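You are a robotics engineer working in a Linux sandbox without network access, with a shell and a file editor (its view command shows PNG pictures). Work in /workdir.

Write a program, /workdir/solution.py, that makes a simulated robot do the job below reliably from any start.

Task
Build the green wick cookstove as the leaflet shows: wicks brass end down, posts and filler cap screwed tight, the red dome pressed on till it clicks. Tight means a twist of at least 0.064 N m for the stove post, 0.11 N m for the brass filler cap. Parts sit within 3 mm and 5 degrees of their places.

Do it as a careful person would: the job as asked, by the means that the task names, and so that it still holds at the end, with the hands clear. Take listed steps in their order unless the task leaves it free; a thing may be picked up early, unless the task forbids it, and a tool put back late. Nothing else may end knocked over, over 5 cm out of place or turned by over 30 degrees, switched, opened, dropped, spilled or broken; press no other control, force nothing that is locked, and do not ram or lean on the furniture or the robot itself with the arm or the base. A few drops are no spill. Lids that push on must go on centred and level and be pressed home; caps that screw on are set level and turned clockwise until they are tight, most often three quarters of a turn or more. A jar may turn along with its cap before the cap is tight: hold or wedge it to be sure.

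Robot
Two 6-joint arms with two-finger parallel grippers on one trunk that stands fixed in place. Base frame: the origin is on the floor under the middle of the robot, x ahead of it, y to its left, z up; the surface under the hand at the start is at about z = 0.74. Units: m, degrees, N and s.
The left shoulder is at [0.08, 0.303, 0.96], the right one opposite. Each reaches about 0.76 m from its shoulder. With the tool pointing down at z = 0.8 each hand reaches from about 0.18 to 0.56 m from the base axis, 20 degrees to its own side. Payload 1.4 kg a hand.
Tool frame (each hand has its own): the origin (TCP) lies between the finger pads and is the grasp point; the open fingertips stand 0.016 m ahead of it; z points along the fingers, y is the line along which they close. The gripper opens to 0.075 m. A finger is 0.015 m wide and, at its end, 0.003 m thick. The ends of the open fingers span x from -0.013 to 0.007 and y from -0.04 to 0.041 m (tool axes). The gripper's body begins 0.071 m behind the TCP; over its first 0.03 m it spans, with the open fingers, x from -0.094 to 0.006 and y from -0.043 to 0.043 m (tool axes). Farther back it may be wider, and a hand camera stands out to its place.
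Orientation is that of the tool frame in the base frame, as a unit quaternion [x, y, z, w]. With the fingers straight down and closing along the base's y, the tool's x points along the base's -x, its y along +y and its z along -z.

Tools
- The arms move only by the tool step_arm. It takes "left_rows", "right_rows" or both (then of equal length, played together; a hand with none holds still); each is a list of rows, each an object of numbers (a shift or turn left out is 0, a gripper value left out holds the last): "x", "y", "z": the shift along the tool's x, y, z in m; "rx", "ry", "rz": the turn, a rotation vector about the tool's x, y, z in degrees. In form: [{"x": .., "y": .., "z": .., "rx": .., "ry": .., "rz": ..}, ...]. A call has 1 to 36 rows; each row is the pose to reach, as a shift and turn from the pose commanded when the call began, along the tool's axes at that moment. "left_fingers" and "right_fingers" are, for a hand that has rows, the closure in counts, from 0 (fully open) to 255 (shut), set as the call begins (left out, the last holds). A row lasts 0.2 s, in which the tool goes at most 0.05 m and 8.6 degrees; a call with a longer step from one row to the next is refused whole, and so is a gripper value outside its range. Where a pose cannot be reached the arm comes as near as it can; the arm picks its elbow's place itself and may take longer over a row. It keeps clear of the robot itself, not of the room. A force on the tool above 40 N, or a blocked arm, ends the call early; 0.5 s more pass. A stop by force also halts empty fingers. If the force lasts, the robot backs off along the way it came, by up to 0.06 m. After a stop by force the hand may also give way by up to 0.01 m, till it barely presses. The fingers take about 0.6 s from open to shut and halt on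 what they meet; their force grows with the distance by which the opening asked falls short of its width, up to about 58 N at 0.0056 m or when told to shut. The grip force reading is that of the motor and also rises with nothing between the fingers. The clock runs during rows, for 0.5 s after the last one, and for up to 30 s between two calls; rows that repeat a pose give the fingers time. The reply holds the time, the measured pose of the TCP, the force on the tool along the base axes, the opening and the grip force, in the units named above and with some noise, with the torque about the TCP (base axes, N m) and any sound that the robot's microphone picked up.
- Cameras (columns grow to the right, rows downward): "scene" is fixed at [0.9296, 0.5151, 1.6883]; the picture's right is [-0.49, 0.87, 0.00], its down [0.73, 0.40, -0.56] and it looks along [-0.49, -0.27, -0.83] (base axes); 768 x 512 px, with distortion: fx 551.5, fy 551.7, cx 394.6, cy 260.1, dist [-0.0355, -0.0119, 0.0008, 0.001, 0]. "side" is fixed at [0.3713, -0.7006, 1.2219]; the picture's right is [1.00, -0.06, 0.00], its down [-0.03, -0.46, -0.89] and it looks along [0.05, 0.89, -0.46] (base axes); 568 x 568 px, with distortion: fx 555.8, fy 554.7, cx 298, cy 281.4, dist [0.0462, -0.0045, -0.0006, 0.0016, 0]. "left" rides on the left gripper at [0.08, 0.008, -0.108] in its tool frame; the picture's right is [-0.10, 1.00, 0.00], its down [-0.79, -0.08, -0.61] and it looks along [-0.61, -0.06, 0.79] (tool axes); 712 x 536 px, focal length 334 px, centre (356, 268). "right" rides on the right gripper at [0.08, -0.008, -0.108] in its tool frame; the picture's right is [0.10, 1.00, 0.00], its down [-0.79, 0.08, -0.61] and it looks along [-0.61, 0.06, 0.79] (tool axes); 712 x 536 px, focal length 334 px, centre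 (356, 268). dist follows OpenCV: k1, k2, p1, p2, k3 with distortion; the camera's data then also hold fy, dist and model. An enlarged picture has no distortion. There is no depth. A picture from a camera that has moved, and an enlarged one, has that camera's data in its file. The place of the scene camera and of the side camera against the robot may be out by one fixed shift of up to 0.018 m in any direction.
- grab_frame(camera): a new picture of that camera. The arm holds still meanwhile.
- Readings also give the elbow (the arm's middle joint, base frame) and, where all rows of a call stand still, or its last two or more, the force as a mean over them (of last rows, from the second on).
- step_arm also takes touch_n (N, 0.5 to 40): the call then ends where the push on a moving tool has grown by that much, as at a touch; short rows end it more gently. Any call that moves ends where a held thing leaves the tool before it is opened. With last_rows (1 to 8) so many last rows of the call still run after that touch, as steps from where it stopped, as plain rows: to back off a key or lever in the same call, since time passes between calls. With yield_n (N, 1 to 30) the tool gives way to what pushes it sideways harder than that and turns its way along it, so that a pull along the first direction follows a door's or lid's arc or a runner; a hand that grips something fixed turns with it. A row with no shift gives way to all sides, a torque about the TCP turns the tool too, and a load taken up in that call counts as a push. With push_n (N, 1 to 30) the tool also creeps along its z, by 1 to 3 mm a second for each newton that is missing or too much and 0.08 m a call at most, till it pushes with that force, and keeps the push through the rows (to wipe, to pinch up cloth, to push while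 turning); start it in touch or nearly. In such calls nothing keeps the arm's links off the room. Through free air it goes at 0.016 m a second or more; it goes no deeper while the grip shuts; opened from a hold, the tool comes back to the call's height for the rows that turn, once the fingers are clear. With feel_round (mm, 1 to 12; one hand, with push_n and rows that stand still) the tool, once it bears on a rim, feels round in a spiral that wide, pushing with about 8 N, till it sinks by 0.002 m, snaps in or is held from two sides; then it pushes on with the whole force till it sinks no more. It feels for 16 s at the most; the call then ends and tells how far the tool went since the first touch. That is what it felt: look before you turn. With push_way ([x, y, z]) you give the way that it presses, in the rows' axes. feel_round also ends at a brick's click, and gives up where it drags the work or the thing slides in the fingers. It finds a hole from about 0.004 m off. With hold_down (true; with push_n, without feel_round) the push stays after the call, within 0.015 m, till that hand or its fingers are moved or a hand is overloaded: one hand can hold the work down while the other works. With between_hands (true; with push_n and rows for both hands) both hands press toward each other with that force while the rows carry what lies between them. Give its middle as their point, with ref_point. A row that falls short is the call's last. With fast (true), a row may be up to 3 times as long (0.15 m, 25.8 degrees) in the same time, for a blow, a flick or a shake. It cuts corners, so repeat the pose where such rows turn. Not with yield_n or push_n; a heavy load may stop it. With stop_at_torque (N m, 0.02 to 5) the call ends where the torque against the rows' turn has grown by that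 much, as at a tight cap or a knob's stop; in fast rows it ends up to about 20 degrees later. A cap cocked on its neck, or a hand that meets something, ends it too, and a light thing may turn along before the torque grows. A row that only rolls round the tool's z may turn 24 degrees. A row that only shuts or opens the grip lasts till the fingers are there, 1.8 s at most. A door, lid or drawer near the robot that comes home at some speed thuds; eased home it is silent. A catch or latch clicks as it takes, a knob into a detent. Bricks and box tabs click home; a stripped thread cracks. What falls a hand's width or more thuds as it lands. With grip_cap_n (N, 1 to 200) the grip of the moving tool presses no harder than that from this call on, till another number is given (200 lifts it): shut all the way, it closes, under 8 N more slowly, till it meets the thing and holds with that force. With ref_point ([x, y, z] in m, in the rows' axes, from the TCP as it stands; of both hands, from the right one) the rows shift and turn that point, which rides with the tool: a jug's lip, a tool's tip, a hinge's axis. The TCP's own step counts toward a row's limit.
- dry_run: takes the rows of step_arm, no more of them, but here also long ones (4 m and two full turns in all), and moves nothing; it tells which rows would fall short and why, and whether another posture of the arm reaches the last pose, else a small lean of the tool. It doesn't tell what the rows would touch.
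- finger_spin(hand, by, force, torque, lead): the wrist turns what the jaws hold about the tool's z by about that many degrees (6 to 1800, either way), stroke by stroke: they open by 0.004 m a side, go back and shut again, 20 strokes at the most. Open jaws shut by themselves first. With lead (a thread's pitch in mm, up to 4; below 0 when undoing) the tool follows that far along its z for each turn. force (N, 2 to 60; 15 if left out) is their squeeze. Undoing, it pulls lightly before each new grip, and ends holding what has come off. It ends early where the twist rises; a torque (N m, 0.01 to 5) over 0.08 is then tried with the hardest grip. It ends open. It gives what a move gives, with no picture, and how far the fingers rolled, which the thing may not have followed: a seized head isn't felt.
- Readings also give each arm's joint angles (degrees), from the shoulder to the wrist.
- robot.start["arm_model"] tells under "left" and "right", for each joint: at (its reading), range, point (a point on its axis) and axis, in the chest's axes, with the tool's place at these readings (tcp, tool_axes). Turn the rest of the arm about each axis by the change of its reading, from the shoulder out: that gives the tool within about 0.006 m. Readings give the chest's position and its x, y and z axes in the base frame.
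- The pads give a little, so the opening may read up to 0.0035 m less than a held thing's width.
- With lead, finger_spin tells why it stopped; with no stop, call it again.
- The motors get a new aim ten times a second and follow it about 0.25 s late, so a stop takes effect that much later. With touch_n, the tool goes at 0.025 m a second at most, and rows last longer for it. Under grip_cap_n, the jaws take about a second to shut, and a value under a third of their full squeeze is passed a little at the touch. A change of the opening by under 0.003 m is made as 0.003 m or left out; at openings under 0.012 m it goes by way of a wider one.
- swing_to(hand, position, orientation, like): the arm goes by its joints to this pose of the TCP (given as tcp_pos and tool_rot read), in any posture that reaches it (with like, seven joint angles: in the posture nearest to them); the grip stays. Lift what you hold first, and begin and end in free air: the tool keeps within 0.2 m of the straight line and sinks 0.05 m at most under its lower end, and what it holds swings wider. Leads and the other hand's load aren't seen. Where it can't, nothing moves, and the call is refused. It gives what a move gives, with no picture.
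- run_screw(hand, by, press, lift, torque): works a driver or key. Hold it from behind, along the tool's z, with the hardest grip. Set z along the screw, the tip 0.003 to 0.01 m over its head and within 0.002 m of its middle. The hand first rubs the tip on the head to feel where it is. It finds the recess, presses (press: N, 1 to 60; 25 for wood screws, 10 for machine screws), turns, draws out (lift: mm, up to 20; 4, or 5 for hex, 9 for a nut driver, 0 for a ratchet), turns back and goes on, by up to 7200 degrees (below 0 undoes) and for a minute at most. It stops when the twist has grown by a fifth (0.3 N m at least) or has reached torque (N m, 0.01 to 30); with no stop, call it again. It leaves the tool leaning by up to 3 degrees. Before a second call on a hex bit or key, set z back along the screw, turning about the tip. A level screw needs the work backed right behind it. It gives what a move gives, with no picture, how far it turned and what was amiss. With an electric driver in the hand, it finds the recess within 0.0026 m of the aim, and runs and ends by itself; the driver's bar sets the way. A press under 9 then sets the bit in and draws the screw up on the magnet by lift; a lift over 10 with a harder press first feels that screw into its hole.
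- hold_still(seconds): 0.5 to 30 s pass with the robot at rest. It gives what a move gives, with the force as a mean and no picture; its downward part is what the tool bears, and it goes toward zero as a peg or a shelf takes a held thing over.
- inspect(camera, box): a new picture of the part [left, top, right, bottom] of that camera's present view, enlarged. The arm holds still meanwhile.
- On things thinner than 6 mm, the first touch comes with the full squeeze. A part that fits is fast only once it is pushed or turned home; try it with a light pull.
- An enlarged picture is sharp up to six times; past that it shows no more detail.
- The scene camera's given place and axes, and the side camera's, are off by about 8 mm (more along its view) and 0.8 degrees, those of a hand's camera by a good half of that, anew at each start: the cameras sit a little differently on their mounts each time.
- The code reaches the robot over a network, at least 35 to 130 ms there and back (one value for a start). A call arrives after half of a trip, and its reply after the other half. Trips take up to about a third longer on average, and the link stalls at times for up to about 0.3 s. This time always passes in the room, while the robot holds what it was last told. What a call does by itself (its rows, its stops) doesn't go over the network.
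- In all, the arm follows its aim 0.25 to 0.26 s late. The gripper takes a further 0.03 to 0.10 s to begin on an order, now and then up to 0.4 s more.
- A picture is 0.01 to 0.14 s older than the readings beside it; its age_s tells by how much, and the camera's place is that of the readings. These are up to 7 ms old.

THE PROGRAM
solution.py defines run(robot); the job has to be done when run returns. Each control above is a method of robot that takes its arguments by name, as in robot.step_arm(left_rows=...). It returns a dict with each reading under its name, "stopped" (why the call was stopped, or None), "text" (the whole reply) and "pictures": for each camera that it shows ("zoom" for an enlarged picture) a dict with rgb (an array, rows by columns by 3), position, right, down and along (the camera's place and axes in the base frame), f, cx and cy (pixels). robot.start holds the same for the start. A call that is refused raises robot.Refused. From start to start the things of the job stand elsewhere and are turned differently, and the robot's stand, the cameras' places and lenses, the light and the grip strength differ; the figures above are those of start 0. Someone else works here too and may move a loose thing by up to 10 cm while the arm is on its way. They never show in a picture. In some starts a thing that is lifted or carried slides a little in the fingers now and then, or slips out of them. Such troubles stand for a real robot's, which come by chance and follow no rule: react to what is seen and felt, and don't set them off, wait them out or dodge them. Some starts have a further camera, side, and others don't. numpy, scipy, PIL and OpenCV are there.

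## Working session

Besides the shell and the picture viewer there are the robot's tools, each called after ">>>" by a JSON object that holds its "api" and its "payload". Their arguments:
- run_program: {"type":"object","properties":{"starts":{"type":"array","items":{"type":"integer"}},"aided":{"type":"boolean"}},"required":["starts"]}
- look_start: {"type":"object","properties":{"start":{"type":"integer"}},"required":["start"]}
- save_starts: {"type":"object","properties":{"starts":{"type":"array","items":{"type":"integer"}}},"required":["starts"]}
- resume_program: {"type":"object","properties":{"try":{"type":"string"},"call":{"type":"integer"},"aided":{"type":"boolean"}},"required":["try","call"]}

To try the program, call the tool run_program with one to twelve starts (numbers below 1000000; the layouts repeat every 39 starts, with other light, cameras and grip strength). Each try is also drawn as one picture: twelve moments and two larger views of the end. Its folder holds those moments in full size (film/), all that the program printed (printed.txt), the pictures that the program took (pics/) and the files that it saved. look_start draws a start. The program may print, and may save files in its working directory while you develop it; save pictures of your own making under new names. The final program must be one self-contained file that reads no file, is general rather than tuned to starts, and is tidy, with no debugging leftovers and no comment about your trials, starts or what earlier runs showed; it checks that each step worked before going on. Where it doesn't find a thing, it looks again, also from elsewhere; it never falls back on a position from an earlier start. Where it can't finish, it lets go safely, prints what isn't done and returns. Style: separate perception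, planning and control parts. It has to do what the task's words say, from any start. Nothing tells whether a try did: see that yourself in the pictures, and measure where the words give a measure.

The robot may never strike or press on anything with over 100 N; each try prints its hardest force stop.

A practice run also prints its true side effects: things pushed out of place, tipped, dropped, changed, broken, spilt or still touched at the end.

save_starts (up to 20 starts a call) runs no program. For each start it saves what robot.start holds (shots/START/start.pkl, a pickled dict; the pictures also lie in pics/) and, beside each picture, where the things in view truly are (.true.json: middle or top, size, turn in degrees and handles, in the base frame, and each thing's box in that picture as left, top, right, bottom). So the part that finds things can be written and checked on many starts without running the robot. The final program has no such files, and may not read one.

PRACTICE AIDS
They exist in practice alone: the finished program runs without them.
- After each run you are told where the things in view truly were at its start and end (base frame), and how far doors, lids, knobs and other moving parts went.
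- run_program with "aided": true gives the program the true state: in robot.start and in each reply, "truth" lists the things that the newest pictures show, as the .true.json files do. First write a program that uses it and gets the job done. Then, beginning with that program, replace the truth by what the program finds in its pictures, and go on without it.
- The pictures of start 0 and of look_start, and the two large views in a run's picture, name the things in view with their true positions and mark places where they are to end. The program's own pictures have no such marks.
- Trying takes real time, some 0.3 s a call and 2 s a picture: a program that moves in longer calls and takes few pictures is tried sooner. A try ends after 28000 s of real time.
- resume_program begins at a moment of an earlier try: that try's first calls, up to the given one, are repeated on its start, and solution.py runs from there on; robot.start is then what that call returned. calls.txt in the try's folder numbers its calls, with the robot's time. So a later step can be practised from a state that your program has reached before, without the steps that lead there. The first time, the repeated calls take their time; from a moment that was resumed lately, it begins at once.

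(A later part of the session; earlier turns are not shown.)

```bash
cd /workdir; cat src/arm.py src/eyes.py src/work.py
```

```text
from staging import *


class Trouble(Exception):
    """A step cannot be done as things stand."""


class Arm:
    """Moves one arm. Poses are where the tool truly is, as far as that is known, unless they are called commands."""
    OPEN = 0.075
    STIFFNESS = np.array([300.0, 240.0, 200.0, 35.0, 14.0, 9.0])

    def __init__(self, robot, side, belief):
        self.robot, self.side, self.belief, self.kin = robot, side, belief, Kinematics(side)
        self.mount = self.kin.camera_mount()
        start = Picture(robot.start['pictures'][side]).given @ inv(self.mount)
        hanging = pose(start[:3, 3], tool_axes(0, 0))
        self.command = hanging if np.linalg.norm(offset(start, hanging)) < np.radians(1.5) else start
        self.tool = belief.enrol(Tool(self.kin, self.kin.inverse(start)[0]), np.diag(np.r_[Tool.LASTING, Tool.PASSING] ** 2))
        self.camera = belief.enrol(Frame(self.mount, self.tool), spread(4.5, 0.4))
        self.load = self.grip = self.watching = None
        self.rested = True
        self.take(robot.start)

    def take(self, reply):
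        value = lambda name: reply[f'{self.side}_{name}']
        self.reads(pose(value('tcp_pos'), self.kin.forward(self.kin.from_readings(value('joint angles')))[:3, :3]))
        self.width, self.force, self.torque = value('grip_width'), np.array(value('wrist_force')), np.array(value('ft_torque'))
        self.stopped, self.text = reply.get('stopped'), reply.get('text', '')

    def reads(self, t):
        self.read = t
        self.belief.moved(self.tool, self.kin.inverse(t)[0])

    @property
    def pose(self):
        return self.tool.pose

    def mover(self, width=None, load=None):
        return Mover(self.kin, self.tool.lasting, self.width if width is None else width, load)

    def as_read(self, t):
        """The pose that the readings give when the tool truly is at t."""
        return self.kin.forward(self.kin.inverse(t)[0] - self.tool.error)

    def play(self, commands, opening=None, **options):
        """One call that takes the tool through these commands. Tells whether it ran to its end."""
        steps = [offset(self.command, t) * [1, 1, 1, *np.degrees([1, 1, 1])] for t in commands]
        options[f'{self.side}_rows'] = [dict(zip(('x', 'y', 'z', 'rx', 'ry', 'rz'), map(float, step))) for step in steps]
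        if opening is not None:
            options[f'{self.side}_fingers'] = int(round(255 * (1 - min(opening, self.OPEN) / self.OPEN)))
        try:
            self.take(self.robot.step_arm(**options))
        except self.robot.Refused as refusal:
            raise Trouble(f'the {self.side} arm refused a move ({refusal})')
        whole = not self.stopped and 'out of reach' not in self.text
        self.rested = len(commands) > 3 and all(np.allclose(t, commands[-1]) for t in commands[-4:])
        self.command = commands[-1] if whole else self.read
        if self.load is not None and not self.holds():
            raise Trouble(f'the {self.load.model.name} slipped out of the fingers')
        return whole

    def holds(self):
        """Whether the fingers stand as far apart as they should in their grip. On a thin wall they may read as shut."""
        return self.grip.thickness - 0.0042 < self.width < self.grip.thickness + 0.0035 and 'left the tool' not in self.text

    def follow(self, commands, pace=0.046, swing=8.2, rest=0, opening=None, **options):
        """Goes along the commands in rows of at most that many metres and degrees."""
        stops = [self.command] + list(commands)
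        steps = [offset(a, b) for a, b in zip(stops, stops[1:])]
        marks = np.cumsum([0] + [max(np.linalg.norm(s[:3]) / pace, np.degrees(np.linalg.norm(s[3:])) / swing, 1e-6) for s in steps])
        count = int(np.ceil(marks[-1]))
        places = np.interp(marks[-1] * np.arange(1, count + 1) / count, marks, np.arange(len(stops)))
        rows = [blend(stops[k], stops[k + 1], place - k) for place in places for k in [min(int(place), len(steps) - 1)]] + stops[-1:] * rest
        return all(self.play(rows[k:k + 36], opening, **options) for k in range(0, len(rows), 36))

    def go(self, *targets, **options):
        return self.follow([self.as_read(t) for t in targets], **options)

    def shift(self, a, b):
        """The command that moves the joints as they differ between poses a and b."""
        q = [self.kin.inverse(t)[0] for t in (self.command, a, b)]
        return self.kin.forward(q[0] + q[2] - q[1])

    def creep(self, aim, target, pace=0.004, **options):
        """Goes on from the last aim to the target and makes up most of what it fell short by."""
        start = blend(aim, self.pose, 0.65)
        return self.follow([self.shift(start, blend(start, target, share)) for share in (0.25, 0.5, 0.75, 1)], pace, **options)

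    def descend(self, drop, *plumbs, pace=0.006):
        """Goes down by drop and meanwhile most of the way to each of the plumbs, which are poses at the present height."""
        now = self.pose
        stops = [blend(now, plumb, 0.65) for plumb in plumbs]
        return self.follow([self.shift(now, raised(t, -drop * (k + 1) / len(stops))) for k, t in enumerate(stops)], pace)

    def lift(self, height, pace=0.01):
        """Goes straight up by that much, or as far as the arm reaches."""
        return self.creep(self.pose, self.mover().column(self.pose, self.pose[2, 3] + height + 0.003), pace)

    def settle(self, target, point=(0, 0, 0), within=0.5 * MM, tries=8):
        """Works the tool against the joints' friction till that point of it is where the target has it."""
        for _ in range(tries):
            miss = apply(target, point) - apply(self.pose, point)
            if np.hypot(*miss[:2]) < within and abs(miss[2]) < 2 * within:
                return True
            self.play([blend(self.command, self.shift(self.pose, target), 0.8)])
        return False

    def loaded(self, t, point, force):
        """The command under which the tool, held at t, puts that force on a point in the base frame."""
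        q = self.kin.inverse(t)[0]
        points, axes, _ = self.kin.frames(q)
        return self.kin.forward(q - self.tool.error + np.degrees(np.cross(axes, point - points) @ force / self.STIFFNESS))

    def shut(self, grip, harder=1.0):
        """Takes that grip. Tells whether the fingers met what they should."""
        self.grip = grip
        self.play([self.command] * 4, 0.0, grip_cap_n=grip.force * harder)
        return self.holds()

    def open(self, opening):
        self.load = self.grip = None
        self.play([self.command], opening, grip_cap_n=200)

    def picture(self, box=None):
        """The hand camera's picture, or that part of it enlarged. A stretched arm is first given time to come to rest."""
        if not self.rested and self.tool.q[2] < 50:
            self.play([self.command] * 4)
        if box is None:
            picture = Picture(self.robot.grab_frame(camera=self.side)['pictures'][self.side])
        else:
            picture = Picture(self.robot.inspect(camera=self.side, box=[int(v) for v in box])['pictures']['zoom'])
        self.reads(picture.given @ inv(self.mount))
        return picture
from arm import *

ROAM = (np.array([0.15, -0.6]), np.array([0.92, 0.88]))
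STANDING = spread([6, 6, 0.5], [0.1, 0.1, 3])
HELD = spread([1.0, 1.5, 1.0], [1.5, 2.5, 1.5])


def leeway(thing):
    """How much a thing may have moved without notice: on the table, in the fingers or in its seat."""
    if thing.parent is None:
        return spread([2, 2, 0.02], [0.01, 0.01, 1.2])
    if isinstance(thing.parent, Tool):
        about = carry(inv(thing.local))
        return about @ HELD @ about.T
    return spread(1, [1, 1, 0.6])


def cube(middle, half):
    return middle + half * np.r_[np.eye(3), -np.eye(3)]


def fit_floor(t, model):
    """The error that stays in any fit: a little every way, and more along the line of sight."""
    ray = inv(t)[:3, 3]
    return spread(0.05, 0.04) + block_diag(np.outer(ray, ray) * (0.06 * MM / max(model.radius, model.height / 2)) ** 2, np.zeros((3, 3)))


class Eyes:
    """Takes pictures with the hand cameras, finds things in them and keeps the belief up to date."""

    def __init__(self, robot, belief, arms):
        self.robot, self.belief, self.arms, self.things = robot, belief, arms, []
        self.lenses = {arm: Picture(robot.start['pictures'][arm.side]) for arm in arms}

    def add(self, model, local, covariance, parent=None):
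        thing = self.belief.enrol(Thing(model, local, parent), covariance)
        self.things.append(thing)
        return thing

    def view(self, arm, points=None):
        """A picture from the hand camera, enlarged round those points if they are given."""
        box, lens = None, self.lenses[arm]
        if points is not None:
            pixels = np.clip(lens.pixels(apply(inv(arm.camera.pose), points)), 0, lens.size)
            low, high = pixels.min(axis=0) - 10, pixels.max(axis=0) + 10
            half = lens.size / 2 * max(1 / 5, *((high - low) / lens.size))
            if half[0] < 0.4 * lens.size[0]:
                middle = np.clip((low + high) / 2, half, lens.size - half)
                box = np.r_[middle - half, middle + half]
        picture = arm.picture(box)
        back = inv(arm.camera.pose)
        return View(picture, arm.camera.pose, [(hand_solids(round(a.width / MM)), back @ a.pose) for a in self.arms
                                               if a is arm or apply(back @ a.pose, (0, 0, -0.05))[2] > 0.12], arm.camera)

    def screens(self, view, model, t, apart=()):
        """The bodies that may hide a thing at pose t, in the camera's axes."""
        back = inv(view.camera)
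        spot = lambda m, p: (apply(back @ p, m.middle), np.hypot(m.radius, m.height / 2))
        middle, size = spot(model, t)

        def in_line(other):
            at, reach = spot(other.model, other.pose)
            share = np.clip(at @ middle / (middle @ middle), 0, 1)
            return np.linalg.norm(at - share * middle) < reach + share * size

        return view.screens + [(o.model.solids, back @ o.pose) for o in self.things if o not in apart and in_line(o)]

    def fit(self, view, thing, more=0.0):
        t, covariance = self.belief.relative(thing, view.frame)
        return match(view.picture, thing.model.solids, t, covariance + more + spread(0.3, 0.1), self.screens(view, thing.model, thing.pose, [thing]))

    def observe(self, views, thing, widely=False):
        """Measures the thing in pictures just taken, if need be farther round its place. Returns the best fit."""
        fits = [self.fit(view, thing) for view in views]
        best = max(fits, key=lambda fit: fit.score)
        if widely and best.score < 0.7:
            wide, view = max(((self.fit(view, thing, 16 * leeway(thing)), view) for view in views), key=lambda pair: pair[0].score)
            if wide.score > max(GOOD_FIT, best.score) + 0.1:
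                debug('WIDE', thing.model.name, round(best.score, 2))
                debug('observe', thing, view, wide)
                self.belief.loosen(thing, 16 * leeway(thing))
                self.belief.sight(view.frame, thing, wide, fit_floor(wide.pose, thing.model))
                best, views = wide, [other for other in views if other is not view]
                fits = [self.fit(other, thing) for other in views]
        for view, fit in zip(views, fits):
            debug('observe', thing, view, fit)
            if fit.good:
                self.belief.sight(view.frame, thing, fit, fit_floor(fit.pose, thing.model))
        return best

    def look(self, arms, things, points=None, widely=()):
        """Measures the things with each arm's camera, enlarging those points or else the things. Returns their best fits."""
        points = np.concatenate([outline(thing) for thing in things]) if points is None else points
        views = [self.view(arm, points) for arm in arms]
        return {thing: self.observe(views, thing, thing in widely) for thing in things}

    def observe_fingers(self, view, arm):
        """Measures where the camera sits on the hand from the outline of the wide open fingers."""
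        t, covariance = self.belief.relative(arm.tool, arm.camera)
        fit = match(view.picture, finger_outlines(arm.OPEN), t, covariance + spread(0.5, 0.2))
        debug('fingers', None, view, fit)
        if fit.score > 0.7:
            self.belief.sight(arm.camera, arm.tool, fit, spread(0.4, 0.5))
        return fit.score > 0.7

    def appraise(self, view, model, t, covariance, apart=()):
        """The score and the base frame pose of the best fit near t, with the thing's turn worked out."""
        others = self.screens(view, model, t, apart)
        fit = match(view.picture, model.body + stock_solids(model), inv(view.camera) @ t, covariance, others)
        if model.details and fit.score > 0.3:
            turns = best_turns(view.picture, model.details, fit.pose, range(0, 360 if model is TANK else 120, 3), others + [(model.body, fit.pose)])
            fit = max((match(view.picture, model.solids, fit.pose @ pose(axes=rot_z(turn)), spread(2, [0.5, 0.5, 2]), others) for turn in turns[:2]),
                      key=lambda f: f.score)
        return fit.score * min(1.0, fit.count / 14), view.camera @ fit.pose

    def search(self, views, model, low=ROAM[0], high=ROAM[1], apart=(), covariance=spread([5, 5, 3], [0.5, 0.5, 3])):
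        """Where on the table the pictures show such a thing, or None. Places that other things take are passed over."""
        taken = Room(bulks_at(o.model, o.pose) for o in self.things if o not in apart)
        core = skin(model) * [0.7, 0.7, 1, 1]
        offers = sorted(((likeness, t, view) for view in views for likeness, t in propose(view, MARKS[model], low, high)
                         if likeness > 0.15 and taken.clearance(carry_balls(t, core), table=False) > 0), key=lambda offer: -offer[0])
        rated = [(score * likeness ** 0.5, score, t) for likeness, start, view in offers[:5] for score, t in [self.appraise(view, model, start, covariance, apart)]]
        debug('search', model, offers[:5], rated)
        merit, score, t = max(rated, key=lambda r: r[0], default=(0, 0, None))
        return standing(t) if score > GOOD_FIT and merit > 0.3 else None
from eyes import *


class Cell:
    """The robot at its table: moves the arms clear of all that is known, and looks for things."""
    LOOSE = (SHIELD, RING, WICK_BLOCK, POST_BLOCK, OUTER, INNER, SPREADER, DOME, CAP)
    LOOKOUTS = [np.array([x, y, TABLE]) for x in (0.38, 0.64) for y in (-0.35, -0.05, 0.25, 0.55)]

    def __init__(self, robot):
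        self.robot, self.belief = robot, Belief()
        self.arms = [Arm(robot, side, self.belief) for side in ('left', 'right')]
        self.eyes = Eyes(robot, self.belief, self.arms)
        self.tank, self.surveyed = None, False

    def partner(self, arm):
        return self.arms[arm is self.arms[0]]

    def things(self, model):
        return [thing for thing in self.eyes.things if thing.model is model]

    def room(self, apart=(), arm=None):
        """All that stands on the table but those things, and for an arm the other arm."""
        many = [bulks_at(o.model, o.pose) for o in self.eyes.things if o not in apart and not any(o is a.load for a in self.arms)]
        many.append(TRUNK)
        if not self.surveyed:
            many.append([bulk(0, 0, 1e3 * TABLE + 170, (550, 150), half=(350, 800))])
        if arm is not None:
            other = self.partner(arm)
            balls = arm_balls(other.kin, other.pose, other.width)[::6] / MM
            many.append([bulk(r + 30, z - r - 30, 2e3, (x, y)) for x, y, z, r in balls])
        return Room(many)

    def mover(self, arm, width=None):
        return arm.mover(width, None if arm.load is None else carry_balls(arm.load.local, skin(arm.load.model)))

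    def reach(self, arm, apart):
        return Reach(arm.kin, arm.tool.lasting, self.room(apart))

    def visit(self, arm, goals, opening=None, wander=False):
        """Takes the hand to the first of the goals that there is a way to. Tells whether there was one."""
        mover, room = self.mover(arm, max(arm.width, opening or 0)), self.room(arm=arm)
        for poses in filter(None, (mover.route(room, arm.pose, goal, wander) for goal in goals)):
            arm.watching = None
            if arm.go(*poses, opening=opening):
                arm.command = blend(arm.command, arm.read, 0.2)
                return True
            debug('arm', 'STOPPED', arm, poses[-1])
            if arm.stopped:
                raise Trouble(f'the {arm.side} arm met something')
        return False

    def travel(self, arm, goals, opening=None):
        """Takes the hand to one of the goals, if need be after parking the other arm."""
        if not (self.visit(arm, goals, opening) or self.park(self.partner(arm)) and self.visit(arm, goals, opening)
                or self.visit(arm, goals, opening, wander=True)):
            debug('travel', arm, goals[-1], None, self)
            raise Trouble(f'there is no way for the {arm.side} arm')

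    def park(self, arm):
        goals = [pose([0.27, 0.56 * arm.kin.sign, z], tool_axes(45 * arm.kin.sign, 30)) for z in (1.06, 1.1)]
        return np.linalg.norm((arm.pose - goals[0])[:3, 3]) < 0.05 or self.visit(arm, goals) or self.visit(arm, goals[:1], wander=True)

    def face(self, arm, point, distance, **wish):
        """Takes the hand to where its camera shows the point."""
        return self.visit(arm, itertools.islice(self.mover(arm).vantages(self.room(arm=arm), point, distance, **wish), 6))

    def onlookers(self, arm, point):
        """The arm and, if it can be brought to watch the point from the side, its partner."""
        partner = self.partner(arm)
        if partner.watching is None or np.linalg.norm(partner.watching - point) > 0.08:
            partner.watching = point if self.face(partner, point, 0.32, lean=35) else None
        return [arm] if partner.watching is None else [arm, partner]

    def overview(self, arm, stands):
        """Pictures of the table from high up, each with the joint angles it was taken at."""
        shots = []
        for x, y, z, heading, lean in stands:
            goal = pose([x, y * arm.kin.sign, z], tool_axes(heading * arm.kin.sign, lean))
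            if self.visit(arm, [goal]) or self.park(self.partner(arm)) and self.visit(arm, [goal]):
                shots.append((self.eyes.view(arm), arm, arm.tool.q))
        return shots

    def learn_arm(self, arm):
        """Looks at the tank from several sides, which tells the errors of the arm's joints."""
        tank, seen, fingers = self.tank, 0, False
        for distance, lean, veer in ((0.26, 20, 0), (0.22, 15, 60), (0.30, 45, 15), (0.22, 15, -60), (0.34, 5, 0), (0.26, 35, -30), (0.26, 35, 30)):
            if seen < 4 and self.face(arm, apply(tank.pose, TANK.middle), distance, lean=lean, veer=veer):
                view = self.eyes.view(arm)
                fingers = fingers or self.eyes.observe_fingers(view, arm)
                if seen == 0 and arm is self.arms[0]:
                    score, t = self.eyes.appraise(view, TANK, tank.pose, spread(20, 2.5), [tank])
                    tank.correct(np.radians([0, 0, 0, 0, 0, wrap(bearing(t[:3, 0]) - bearing(tank.pose[:3, 0]))]))
                seen += self.eyes.observe([view], tank).good
        if seen < 3:
            raise Trouble('the tank does not show clearly')

    def enrol(self, model, place):
        """Takes note of a thing on the table and of the parts that stand in it."""
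        thing = self.eyes.add(model, place, STANDING)
        part, holes = STOCK.get(model, (None, ()))
        for at in holes:
            seat = Seat(thing, pose(np.r_[at, HOLE_FLOOR] * MM), depth=28, rise=52, play=0.4)
            self.eyes.add(part, seat.local, spread([0.4, 0.4, 0.2], [0.6, 0.6, 0.1]), thing).seat = seat

    def survey(self):
        """Finds the tank, learns both arms on it and then finds all the parts."""
        left, right = self.arms
        shots = self.overview(right, [(0.32, 0.14, 1.02, -10, 7), (0.38, 0.22, 1.08, -10, 26)])
        self.park(right)
        shots += self.overview(left, [(0.32, 0.48, 1.02, 10, 7), (0.40, 0.42, 1.08, 5, 26), (0.34, 0.16, 1.02, -10, 9)])
        place = self.eyes.search([view for view, _, _ in shots], TANK, covariance=spread(15, 2.5))
        if place is None:
            place = self.hunt(TANK, self.LOOKOUTS, covariance=spread(15, 2.5))
        self.tank = self.eyes.add(TANK, place, spread([25, 25, 0.5], [0.1, 0.1, 5]))
        self.learn_arm(left)
        self.park(left)
        self.learn_arm(right)
        for view, arm, q in shots:
            view.camera = arm.kin.forward(q + arm.tool.lasting) @ arm.camera.local
        for model in self.LOOSE:
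            place = self.eyes.search([view for view, _, _ in shots], model)
            if place is not None:
                self.enrol(model, place)
        for model in self.LOOSE:
            if not self.things(model):
                self.enrol(model, self.hunt(model, self.LOOKOUTS))
        self.surveyed = True

    def hunt(self, model, spots, **options):
        """Looks at one spot of the table after another till it finds such a thing. Returns its pose."""
        for spot in spots:
            for arm in sorted(self.arms, key=lambda arm: (arm.load is not None, np.linalg.norm(spot - arm.kin.base))):
                if self.face(arm, spot, 0.38, lean=20) or self.park(self.partner(arm)) and self.face(arm, spot, 0.38, lean=20):
                    place = self.eyes.search([self.eyes.view(arm)], model, spot[:2] - 0.22, spot[:2] + 0.22, **options)
                    if place is not None:
                        return place
        raise Trouble(f'the {model.name} is not to be seen')

    def find_again(self, thing):
        """Looks for a thing that is not where it was: round that place first, then all over the table."""
        last = np.r_[thing.pose[:2, 3], TABLE]
        place = self.hunt(thing.model, [last] + sorted(self.LOOKOUTS, key=lambda spot: np.linalg.norm(spot - last)),
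                          apart=[o for o in self.eyes.things if o.rides_on(thing)])
        if thing.model in STOCK and place[:3, 0] @ thing.pose[:3, 0] < 0:
            place = turned(place, 180)
        debug('FOUND AGAIN', thing.model.name, place[:2, 3] * 1e3, last[:2] * 1e3)
        self.belief.reset(thing, place, None, STANDING)
        thing.seat = None
```

```bash
cd /workdir; cat src/fitter.py src/job.py
```

```text
from work import *


class Unseen(Trouble):
    """A thing does not show where it should be."""

    def __init__(self, thing):
        super().__init__(f'the {thing.model.name} is not where it should be')
        self.thing = thing


class Fitter:
    """Picks parts up, brings them to their seats and fastens them."""
    TRIES = 5
    AIMS = [(0, 0)] * 2 + [polar(0.8, way) for way in (0, 120, 240)] + [polar(1.4, way) for way in (60, 180, 300)]

    def __init__(self, cell):
        self.cell, self.eyes, self.belief = cell, cell.eyes, cell.belief

    def holder(self, part):
        return next((arm for arm in self.cell.arms if arm.load is part), None)

    def plan(self, part, seat, origin=None):
        """The cost, the arm and the hold that serve best to take a part to the seat, from another seat or from where it stands."""
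        origin = origin or Seat(None, part.pose, rise=part.seat.rise / MM if part.seat else 30)
        stations = [(origin.pose, origin.rise), (seat.pose, seat.rise)]
        (cost, poses), arm = min(((self.cell.reach(arm, [part]).carry(GRIPS[part.model], stations), arm) for arm in self.cell.arms),
                                 key=lambda option: option[0][0])
        return cost, arm, inv(origin.pose) @ poses[0] if cost < np.inf else None

    def close_in(self, arm, part, grip, hold):
        """Brings the open fingers round the part, which is measured on the way."""
        above = 0.025 if part.model is TANK else part.model.height - hold[2, 3] + 0.019
        base, expected = part.parent or part, part.pose
        things = [part] if base is part else [base, part]
        hover = lambda height: arm.mover().column(part.pose @ hold, (part.pose @ hold)[2, 3] + height)
        out, down = np.hypot(*hold[:2, 2]), -hold[2, 2]
        back = np.clip(((hold[2, 3] + above + 0.035) * out - 0.055) / down, 0, 0.1)
        lookouts = [raised((part.pose @ hold), above + 0.035) @ pose(-share * back * np.array([-down, 0, out])) for share in (1, 0.5)]
        self.cell.travel(arm, lookouts + [hover(above + 0.035)], max(grip.opening, 0.05))
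        self.belief.loosen(base, leeway(base))
        fits = self.eyes.look([arm], things, widely=[base])
        if not fits[base].good and fits[base].count < 40 and self.cell.face(arm, apply(part.pose, part.model.middle), 0.22):
            fits = self.eyes.look([arm], things, widely=[base])
        if not fits[base].good and (fits[base].count > 40 or not fits[part].good):
            raise Unseen(base)
        if np.linalg.norm((part.pose - expected)[:3, 3]) > 0.015:
            raise Trouble(f'the {part.model.name} has moved')
        aim = hover(above)
        if np.linalg.norm((aim - arm.pose)[:2, 3]) > 0.04:
            self.cell.travel(arm, [hover(above + 0.01), hover(above + 0.03)], grip.opening)
        arm.creep(arm.pose, aim, 0.012, opening=grip.opening, rest=1)
        fit = self.eyes.look([arm], [part])[part]
        if not fit.good and (fit.count > 25 or not fits[part].good):
            raise Unseen(base if fits[part].good else part)
        target = part.pose @ hold
        for goal in (hover(above - 0.003), blend(hover(above), target, 0.5), target):
            arm.creep(aim, goal, 0.008)
            aim = goal
            if arm.pose[2, 3] > goal[2, 3] + 0.006:
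                raise Trouble(f'the fingers do not get round the {part.model.name}')
        arm.settle(target, within=0.8 * MM, tries=4)
        debug('arm', 'at grip', arm, target)

    def seize(self, arm, part, grip, hold):
        self.close_in(arm, part, grip, hold)
        if not arm.shut(grip):
            raise Trouble(f'the fingers missed the {part.model.name}')
        debug('arm', 'gripped', arm, part.pose @ hold)
        self.belief.attach(part, arm.tool)
        arm.load = part

    def pick(self, part, seat):
        """Takes the part out of where it stands, in a way that suits the seat. Returns the arm."""
        cost, arm, hold = self.plan(part, seat)
        if cost == np.inf:
            raise Trouble(f'no arm can take the {part.model.name} to its place')
        debug('PLAN', part.model.name, arm.side, round(cost, 2), round(np.degrees(np.arccos(-hold[2, 2]))), round(bearing((part.pose @ hold)[:3, 1]) - 90))
        self.seize(arm, part, GRIPS[part.model], hold)
        arm.lift(part.seat.rise if part.seat else 0.03, 0.008)
        self.belief.loosen(part, leeway(part))
        self.eyes.look([arm], [part], widely=[part])
        debug('held', offset(inv(hold), part.local) * U)
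        return arm

    def tow(self, thing, tow):
        """Pulls a standing thing over the table, lets go of it and finds it anew."""
        arm = next(arm for arm in self.cell.arms if arm.side == tow.side)
        self.cell.park(self.cell.partner(arm))
        self.seize(arm, thing, tow.grip, tow.hold)
        path = [thing.pose @ inv(tow.poses[0]) @ t @ tow.hold for t in tow.poses[1:]]
        drag = unit(path[-1][:3, 3] - arm.pose[:3, 3]) * (3.5 if thing.model is TANK else 1.0)
        arm.follow([arm.loaded(t, t[:3, 3], drag) for t in path], pace=0.01, swing=4)
        debug('arm', 'towed', arm, path[-1])
        arm.go(arm.pose, rest=1)
        self.belief.reset(thing, standing(thing.pose), None, STANDING)
        arm.open(tow.grip.opening)
        arm.lift(0.05)
        self.cell.find_again(thing)
        debug('TOWED', offset(tow.poses[-1], thing.pose) * U, thing.pose[:2, 3], round(bearing(thing.pose[:3, 0])))

    def over(self, arm, seat, turn, height):
        """The tool's pose that has its load that high over the seat."""
        return raised(turned(seat.pose, turn) @ inv(arm.load.local), height)

    def sight(self, arm, part, seat, near):
        """Measures the part, what its seat is on and the parts next to it. Returns those that were seen."""
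        mouth = apply(seat.pose, seat.depth * UP)
        beside = {SPREADER: INNER, RING: POST}.get(part.model)
        base = [] if seat.parent is None else [seat.parent]
        things = base + [part] + [o for o in self.cell.things(beside) if o.parent is seat.parent]
        points = np.concatenate([outline(part), cube(mouth, 0.04)] + [outline(o) for o in base if not near])
        fits = self.eyes.look(self.cell.onlookers(arm, mouth + 0.02 * UP), things, points, [part] + base)
        return [thing for thing in things if fits[thing].good]

    def line_up(self, arm, seat):
        """Brings the load high over the seat. Returns its turn against the seat."""
        part, expected = arm.load, seat.pose
        cost, t = self.cell.reach(arm, [part]).at(seat.pose, inv(part.local), GRIPS[part.model], seat.rise)
        if cost == np.inf:
            raise Trouble(f'the {part.model.name} cannot be put down as it is held')
        turn = seat.turn(t @ part.local)
        self.cell.travel(arm, [arm.mover().column(t, t[2, 3] + max(seat.rise, 0.06) + 0.001)])
        for thing in filter(None, (part, seat.parent)):
            self.belief.loosen(thing, leeway(thing))
        seen = self.sight(arm, part, seat, near=False)
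        for thing in filter(None, (seat.parent, part)):
            if thing not in seen:
                raise Unseen(thing)
        if np.linalg.norm((seat.pose - expected)[:3, 3]) > 0.015:
            raise Trouble(f'the {seat.parent.model.name} has moved')
        return turn

    def lower(self, arm, seat, turn, drop, wiggle=0.0):
        """Lowers the load by drop and steers it toward the seat's axis, twisting it to and fro by wiggle."""
        height = seat.miss(arm.load.pose)[1]
        turns = [turn + wiggle, turn - wiggle, turn] if wiggle else [turn]
        arm.descend(drop, *(self.over(arm, seat, t, height) for t in turns), pace=0.004 if height < seat.depth + 0.008 else 0.012)
        debug('rel', 'drop %.1f' % (drop * 1e3), arm, seat)

    def sink(self, arm, seat, turn, free):
        """Feels the load into the seat, in small steps at its mouth. Free is the upward force that the arm reads when it meets
        nothing. Tells whether the load came to rest in the seat."""
        part, stalls, waits = arm.load, 0, 0
        for _ in range(30):
            aside, height, _ = seat.miss(part.pose)
            push = arm.force[2] - free
            if height < seat.rest + (2.2 if push > 2.5 else -2.0) * MM:
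                return True
            if push > 2.5:
                stalls += 1
                if stalls > (5 if height < seat.depth - 2.5 * MM else 2):
                    break
                if stalls % 3 == 1:
                    self.belief.loosen(part, leeway(part) / 9)
                    self.sight(arm, part, seat, near=True)
                    if seat.miss(part.pose)[1] < seat.rest + 2.2 * MM:
                        return True
                self.lower(arm, seat, turn, (0.4 if push < 4.5 else 0) * MM, min(12.0, np.degrees(2 * MM / part.model.radius)))
            elif height < seat.depth - 2.5 * MM:
                self.lower(arm, seat, turn, np.clip(height - seat.rest + MM, 1.5 * MM, 0.016))
            else:
                astray = aside > seat.play + 0.6 * MM and 0 < height - seat.depth < 3 * MM and waits < 2
                waits += astray
                self.lower(arm, seat, turn, (0.5 if astray else 2.4) * MM)
        return part.model in THREADS and seat.miss(part.pose)[1] < (seat.depth + seat.rest) / 2

    def insert(self, arm, seat, turn):
        """Brings the load from over the seat to rest in it. If it is caught at the mouth, comes down anew, a little aside."""
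        part, near = arm.load, seat.depth + 0.007
        for aim in map(seat.shifted, self.AIMS):
            forces = []
            for height in np.r_[np.arange(near + 0.014, seat.miss(part.pose)[1] - 0.004, 0.03)[::-1], near + 0.005, near]:
                self.lower(arm, aim, turn, max(MM, seat.miss(part.pose)[1] - height))
                forces.append(arm.force[2])
            self.belief.loosen(part, leeway(part) / 9)
            if part not in self.sight(arm, part, seat, near=True):
                raise Unseen(part)
            if self.sink(arm, aim, turn, max(forces[-2:])):
                return
            debug('HOP', part.model.name)
            if part.model in THREADS:
                self.lower(arm, seat, turn + 30, 0)
            arm.lift(near + 0.025 - seat.miss(part.pose)[1], 0.005)
            for thing in filter(None, (part, seat.parent)):
                self.belief.loosen(thing, leeway(thing))
            self.sight(arm, part, seat, near=False)
        raise Trouble(f'the {part.model.name} does not go into its place')

    def press(self, arm, seat, turn):
        """Pushes the load straight down, ever harder, till it clicks."""
        t, foot, clicked = self.over(arm, seat, turn, 0), seat.pose[:3, 3], False
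        for force in (9, 15, 21, 27, 33):
            if not clicked:
                arm.follow([arm.loaded(t, foot, -force * UP)], pace=0.004, rest=2)
                debug('rel', 'f%d' % force, arm, seat)
                clicked = any(sound in arm.text for sound in ('snap', 'click'))
        arm.go(t, pace=0.006)
        if not clicked:
            raise Trouble(f'the {arm.load.model.name} does not click')

    def withdraw(self, arm, part):
        """Opens the fingers and lifts them off the part."""
        arm.open(GRIPS[part.model].opening)
        arm.lift(part.pose[2, 3] + part.model.height + 0.035 - arm.pose[2, 3], 0.012)

    def check(self, arm, part, seat, height):
        """Makes sure that the part, which the hand has left, stands in the seat at that height."""
        if seat.parent is not None:
            self.belief.loosen(seat.parent, leeway(seat.parent) / 4)
        seen = part in self.sight(arm, part, seat, near=True)
        if not seen and self.cell.face(arm, apply(part.pose, part.model.middle), 0.25, veer=30):
            seen = part in self.sight(arm, part, seat, near=False)
        aside, above, tilt = seat.miss(part.pose)
        debug('SEATED', part.model.name, seen, np.array([aside * 1e3, (above - height) * 1e3, tilt]))
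        if not seen:
            raise Unseen(part)
        if seat.parent is not None and (aside > 2.7 * MM or abs(above - height) > 2.2 * MM or tilt > 4):
            raise Trouble(f'the {part.model.name} does not sit right')

    def place(self, arm, seat):
        """Puts the load into the seat and lets go of it."""
        part = arm.load
        turn = self.line_up(arm, seat)
        self.insert(arm, seat, turn)
        snaps = part.model is DOME and seat.parent is self.cell.tank
        if snaps:
            self.press(arm, seat, turn)
        height, play = 0 if snaps else seat.rest, seat.play / MM
        self.belief.reset(part, raised(turned(seat.local, seat.turn(part.pose)), height), seat.parent, spread([play, play, 1], [1, 1, 1]))
        part.seat = seat if seat.parent else None
        self.withdraw(arm, part)
        self.check(arm, part, seat, height)

    def recover(self, part, trouble):
        """Brings the hands and the belief into a state from which the part can be tried again."""
        debug('TROUBLE', trouble)
        for arm in self.cell.arms:
            if arm.load is part and not arm.holds():
                arm.load, trouble = None, Unseen(part)
                self.belief.attach(part, None)
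            if arm.load is None and arm.grip is not None:
                arm.open(arm.grip.opening)
            if arm.watching is None:
                arm.lift(0.05)
        if isinstance(trouble, Unseen) and not self.holder(trouble.thing):
            self.cell.find_again(trouble.thing)

    def persist(self, part, action):
        """Does something with the part, and tries again after a trouble."""
        for left in reversed(range(self.TRIES)):
            try:
                return action()
            except Trouble as trouble:
                if not left:
                    raise
                self.recover(part, trouble)

    def move(self, part, seat):
        self.persist(part, lambda: self.place(self.holder(part) or self.pick(part, seat), seat))

    def stroke(self, arm, part, at, start, end, harder):
        """Takes a new grip and turns the part clockwise. Returns the turn that it got to and the twist that it felt there."""
        arm.settle(at(start), within=MM, tries=2)
        if not arm.shut(GRIPS[part.model], harder):
            raise Trouble(f'the fingers missed the {part.model.name}')
        arc = lambda a, b: [arm.loaded(at(turn), part.pose[:3, 3], -1.5 * UP) for turn in np.linspace(a, b, int(abs(a - b) / 10) + 2)]
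        arm.follow(arc(start, end), stop_at_torque=THREADS[part.model][0] + 0.04)
        now = start + np.degrees(rotvec(arm.pose[:3, :3] @ at(start)[:3, :3].T)[2])
        debug('arm', 'turned %.0f' % (start - now), arm, at(now))
        twists = [] if arm.stopped else [arm.torque[2]]
        while now > end + 4 and len(twists) < 3:
            arm.follow(arc(now, now - 6)[1:], swing=3.5)
            now, twists = now - 6, twists + [arm.torque[2]]
        debug('twists', np.array(twists))
        return now, np.mean(twists or 0)

    def tighten(self, part, seat):
        """Screws a part that rests on its thread down till it is home and two strokes running find it tight."""
        grip, (tight, usual) = GRIPS[part.model], THREADS[part.model]
        (_, hold, start, end), arm = min(((self.cell.reach(arm, [part]).twist(part.pose, grip), arm) for arm in self.cell.arms),
                                         key=lambda option: option[0][0])
        debug('TWIST', part.model.name, arm.side, round(np.degrees(np.arccos(-hold[2, 2]))), hold[2, 3], start - end)
        if start - end < 25:
            raise Trouble(f'no arm can turn the {part.model.name}')
        spin, now, total, running = seat.turn(part.pose), (start + end) / 2, 0, 0
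        at = lambda turn: raised(turned(seat.pose, spin + turn), seat.rest / 2) @ hold
        self.cell.park(self.cell.partner(arm))
        self.close_in(arm, part, grip, inv(part.pose) @ at(now))
        while running < 2:
            if total > 2 * usual:
                raise Trouble(f'the {part.model.name} does not get tight')
            begin = min(start, now + 50) if running else start
            arm.go(*map(at, np.linspace(now, begin, 12)))
            now, twist = self.stroke(arm, part, at, begin, max(end, begin - 50) if running else end, max(1, total / usual - 0.2))
            arm.open(grip.opening)
            self.belief.loosen(seat.parent, leeway(seat.parent) / 16)
            self.belief.loosen(part, spread([0, 0, 0.5], 0))
            self.eyes.look([arm], [seat.parent, part])
            total, running = total + max(begin - now, 30), running + 1 if twist > tight + 0.025 else 0
            debug('screwed', round(total), np.array(seat.miss(part.pose)) * [1e3, 1e3, 1])
        arm.go(*map(at, np.linspace(now, (start + end) / 2, 8)))
        self.withdraw(arm, part)
        self.check(arm, part, seat, 0)

    def fit(self, part, seat):
        """Puts the part in its seat for good."""
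        self.move(part, seat)
        if part.model in THREADS:
            self.persist(part, lambda: self.tighten(part, seat))
from fitter import *
from contextlib import suppress


class Job:
    """Builds the stove in the leaflet's order."""
    AWKWARD = 3.0

    def __init__(self, robot):
        self.cell = Cell(robot)
        self.fitter = Fitter(self.cell)
        self.layout, self.done = None, []

    def free_seats(self, model):
        taken = [part.seat.local for part in self.cell.things(model) if part.parent is self.cell.tank]
        return [seat for seat in seats_on(self.cell.tank, model) if not any(np.allclose(seat.local, local) for local in taken)]

    def next_pair(self, model):
        """The next part of that kind and its seat: the part nearest to the arm on its side, and the seat farthest from it."""
        parts = [part for part in self.cell.things(model) if part not in self.done]
        shoulder = min((arm.kin.base for arm in self.cell.arms), key=lambda base: np.linalg.norm(base - parts[0].pose[:3, 3]))
        away = lambda frame: np.linalg.norm((frame.pose[:3, 3] - shoulder)[:2])
        return min(parts, key=away), max(self.free_seats(model), key=away)

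    def to_do(self):
        every = [model for model, (places, _, _) in ASSEMBLY.items() for _ in places]
        return every[len(self.done):]

    def stopover(self, part, spots, onward=lambda spot: 0.0):
        """The best of the spots to set a part down at, counting the onward cost from there, or None."""
        best = np.inf, None
        for spot in spots:
            if best[0] > 1.5:
                best = min(best, (self.fitter.plan(part, spot)[0] + onward(spot), spot), key=lambda option: option[0])
        return best[1]

    def clear_away(self, part, trail):
        """Moves a small part off the tank's trail."""
        seat = seats_on(self.cell.tank, part.model)[0]
        spot = self.stopover(part, self.layout.spots(part, trail[-1] @ seat.local, seat.rise, trail))
        if spot is None:
            raise Trouble(f'there is no room for the {part.model.name}')
        debug('STAGE', part.model.name, spot.pose[:2, 3])
        self.fitter.move(part, spot)

    def draw_near(self, thing):
        """Tows the thing once, if that helps, or first clears a small part out of its way. Tells whether there was anything to do."""
        tow = self.layout.tow(thing, lambda apart: {arm.side: self.cell.reach(arm, apart) for arm in self.cell.arms})
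        if tow is not None and tow.swept:
            self.clear_away(tow.swept[0], tow.poses)
        elif tow is not None:
            debug('TOW', thing.model.name, tow.side, np.round(tow.grip.spots[0][:2]), round(np.degrees(np.arccos(-tow.hold[2, 2]))), [(t[:2, 3], round(bearing(t[:3, 0]))) for t in (tow.poses[0], tow.poses[-1])])
            self.fitter.tow(thing, tow)
        return tow is not None

    def arrange(self):
        """Brings the tank to where the arms work well on it."""
        tank = self.cell.tank
        for _ in range(10):
            if not self.fitter.persist(tank, lambda: self.draw_near(tank)):
                break

    def fetch(self, part, seat):
        """Brings a part nearer if it is awkward to take to its seat in one go. A post stops over on another stud."""
        direct = self.fitter.plan(part, seat)[0]
        for _ in range(3):
            if part.model is RING and direct > self.AWKWARD and self.fitter.persist(part, lambda: self.draw_near(part)):
                direct = self.fitter.plan(part, seat)[0]
        if direct > self.AWKWARD and part.model is not WICK:
            onward = lambda spot: self.fitter.plan(part, seat, spot)[0]
            spots = self.free_seats(POST) if part.model is POST else self.layout.spots(part, seat.pose, seat.rise)
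            spot = self.stopover(part, spots, onward)
            if spot is not None and onward(spot) < direct - 1.5:
                debug('STAGE', part.model.name, spot.pose[:2, 3])
                self.fitter.move(part, spot)

    def assemble(self):
        for model in self.to_do():
            debug('checkpoint', model.name, self)
            part, seat = self.next_pair(model)
            self.fetch(part, seat)
            self.fitter.fit(part, seat)
            self.done.append(part)
            debug('truth', model.name)

    def set_aside(self, arm):
        """Puts down what the hand still holds: back into its block, or on a free spot of the table."""
        part = arm.load
        homes = [part.seat] if part.seat and part.seat.parent.model in STOCK else []
        for seat in homes + self.layout.spots(part, part.pose, 0.03):
            with suppress(Trouble):
                if arm.load is part:
                    self.fitter.place(arm, seat)

    def finish(self):
        """Leaves both hands empty, open and clear of the work."""
        for arm in self.cell.arms:
            if arm.load is not None and arm.load.model is not TANK and arm.holds():
                self.set_aside(arm)
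            with suppress(Trouble):
                if arm.grip is not None:
                    arm.open(arm.grip.opening)
                    arm.lift(0.05)
                self.cell.park(arm)

    def run(self):
        try:
            self.cell.survey()
            self.layout = Layout(self.cell.eyes.things)
            debug('checkpoint', 'arrange', self)
            self.arrange()
            self.assemble()
        except Trouble as trouble:
            print(f'Stopped because {trouble}. Not done:', ', '.join(model.name for model in self.to_do()))
        self.finish()


def run(robot):
    Job(robot).run()
```

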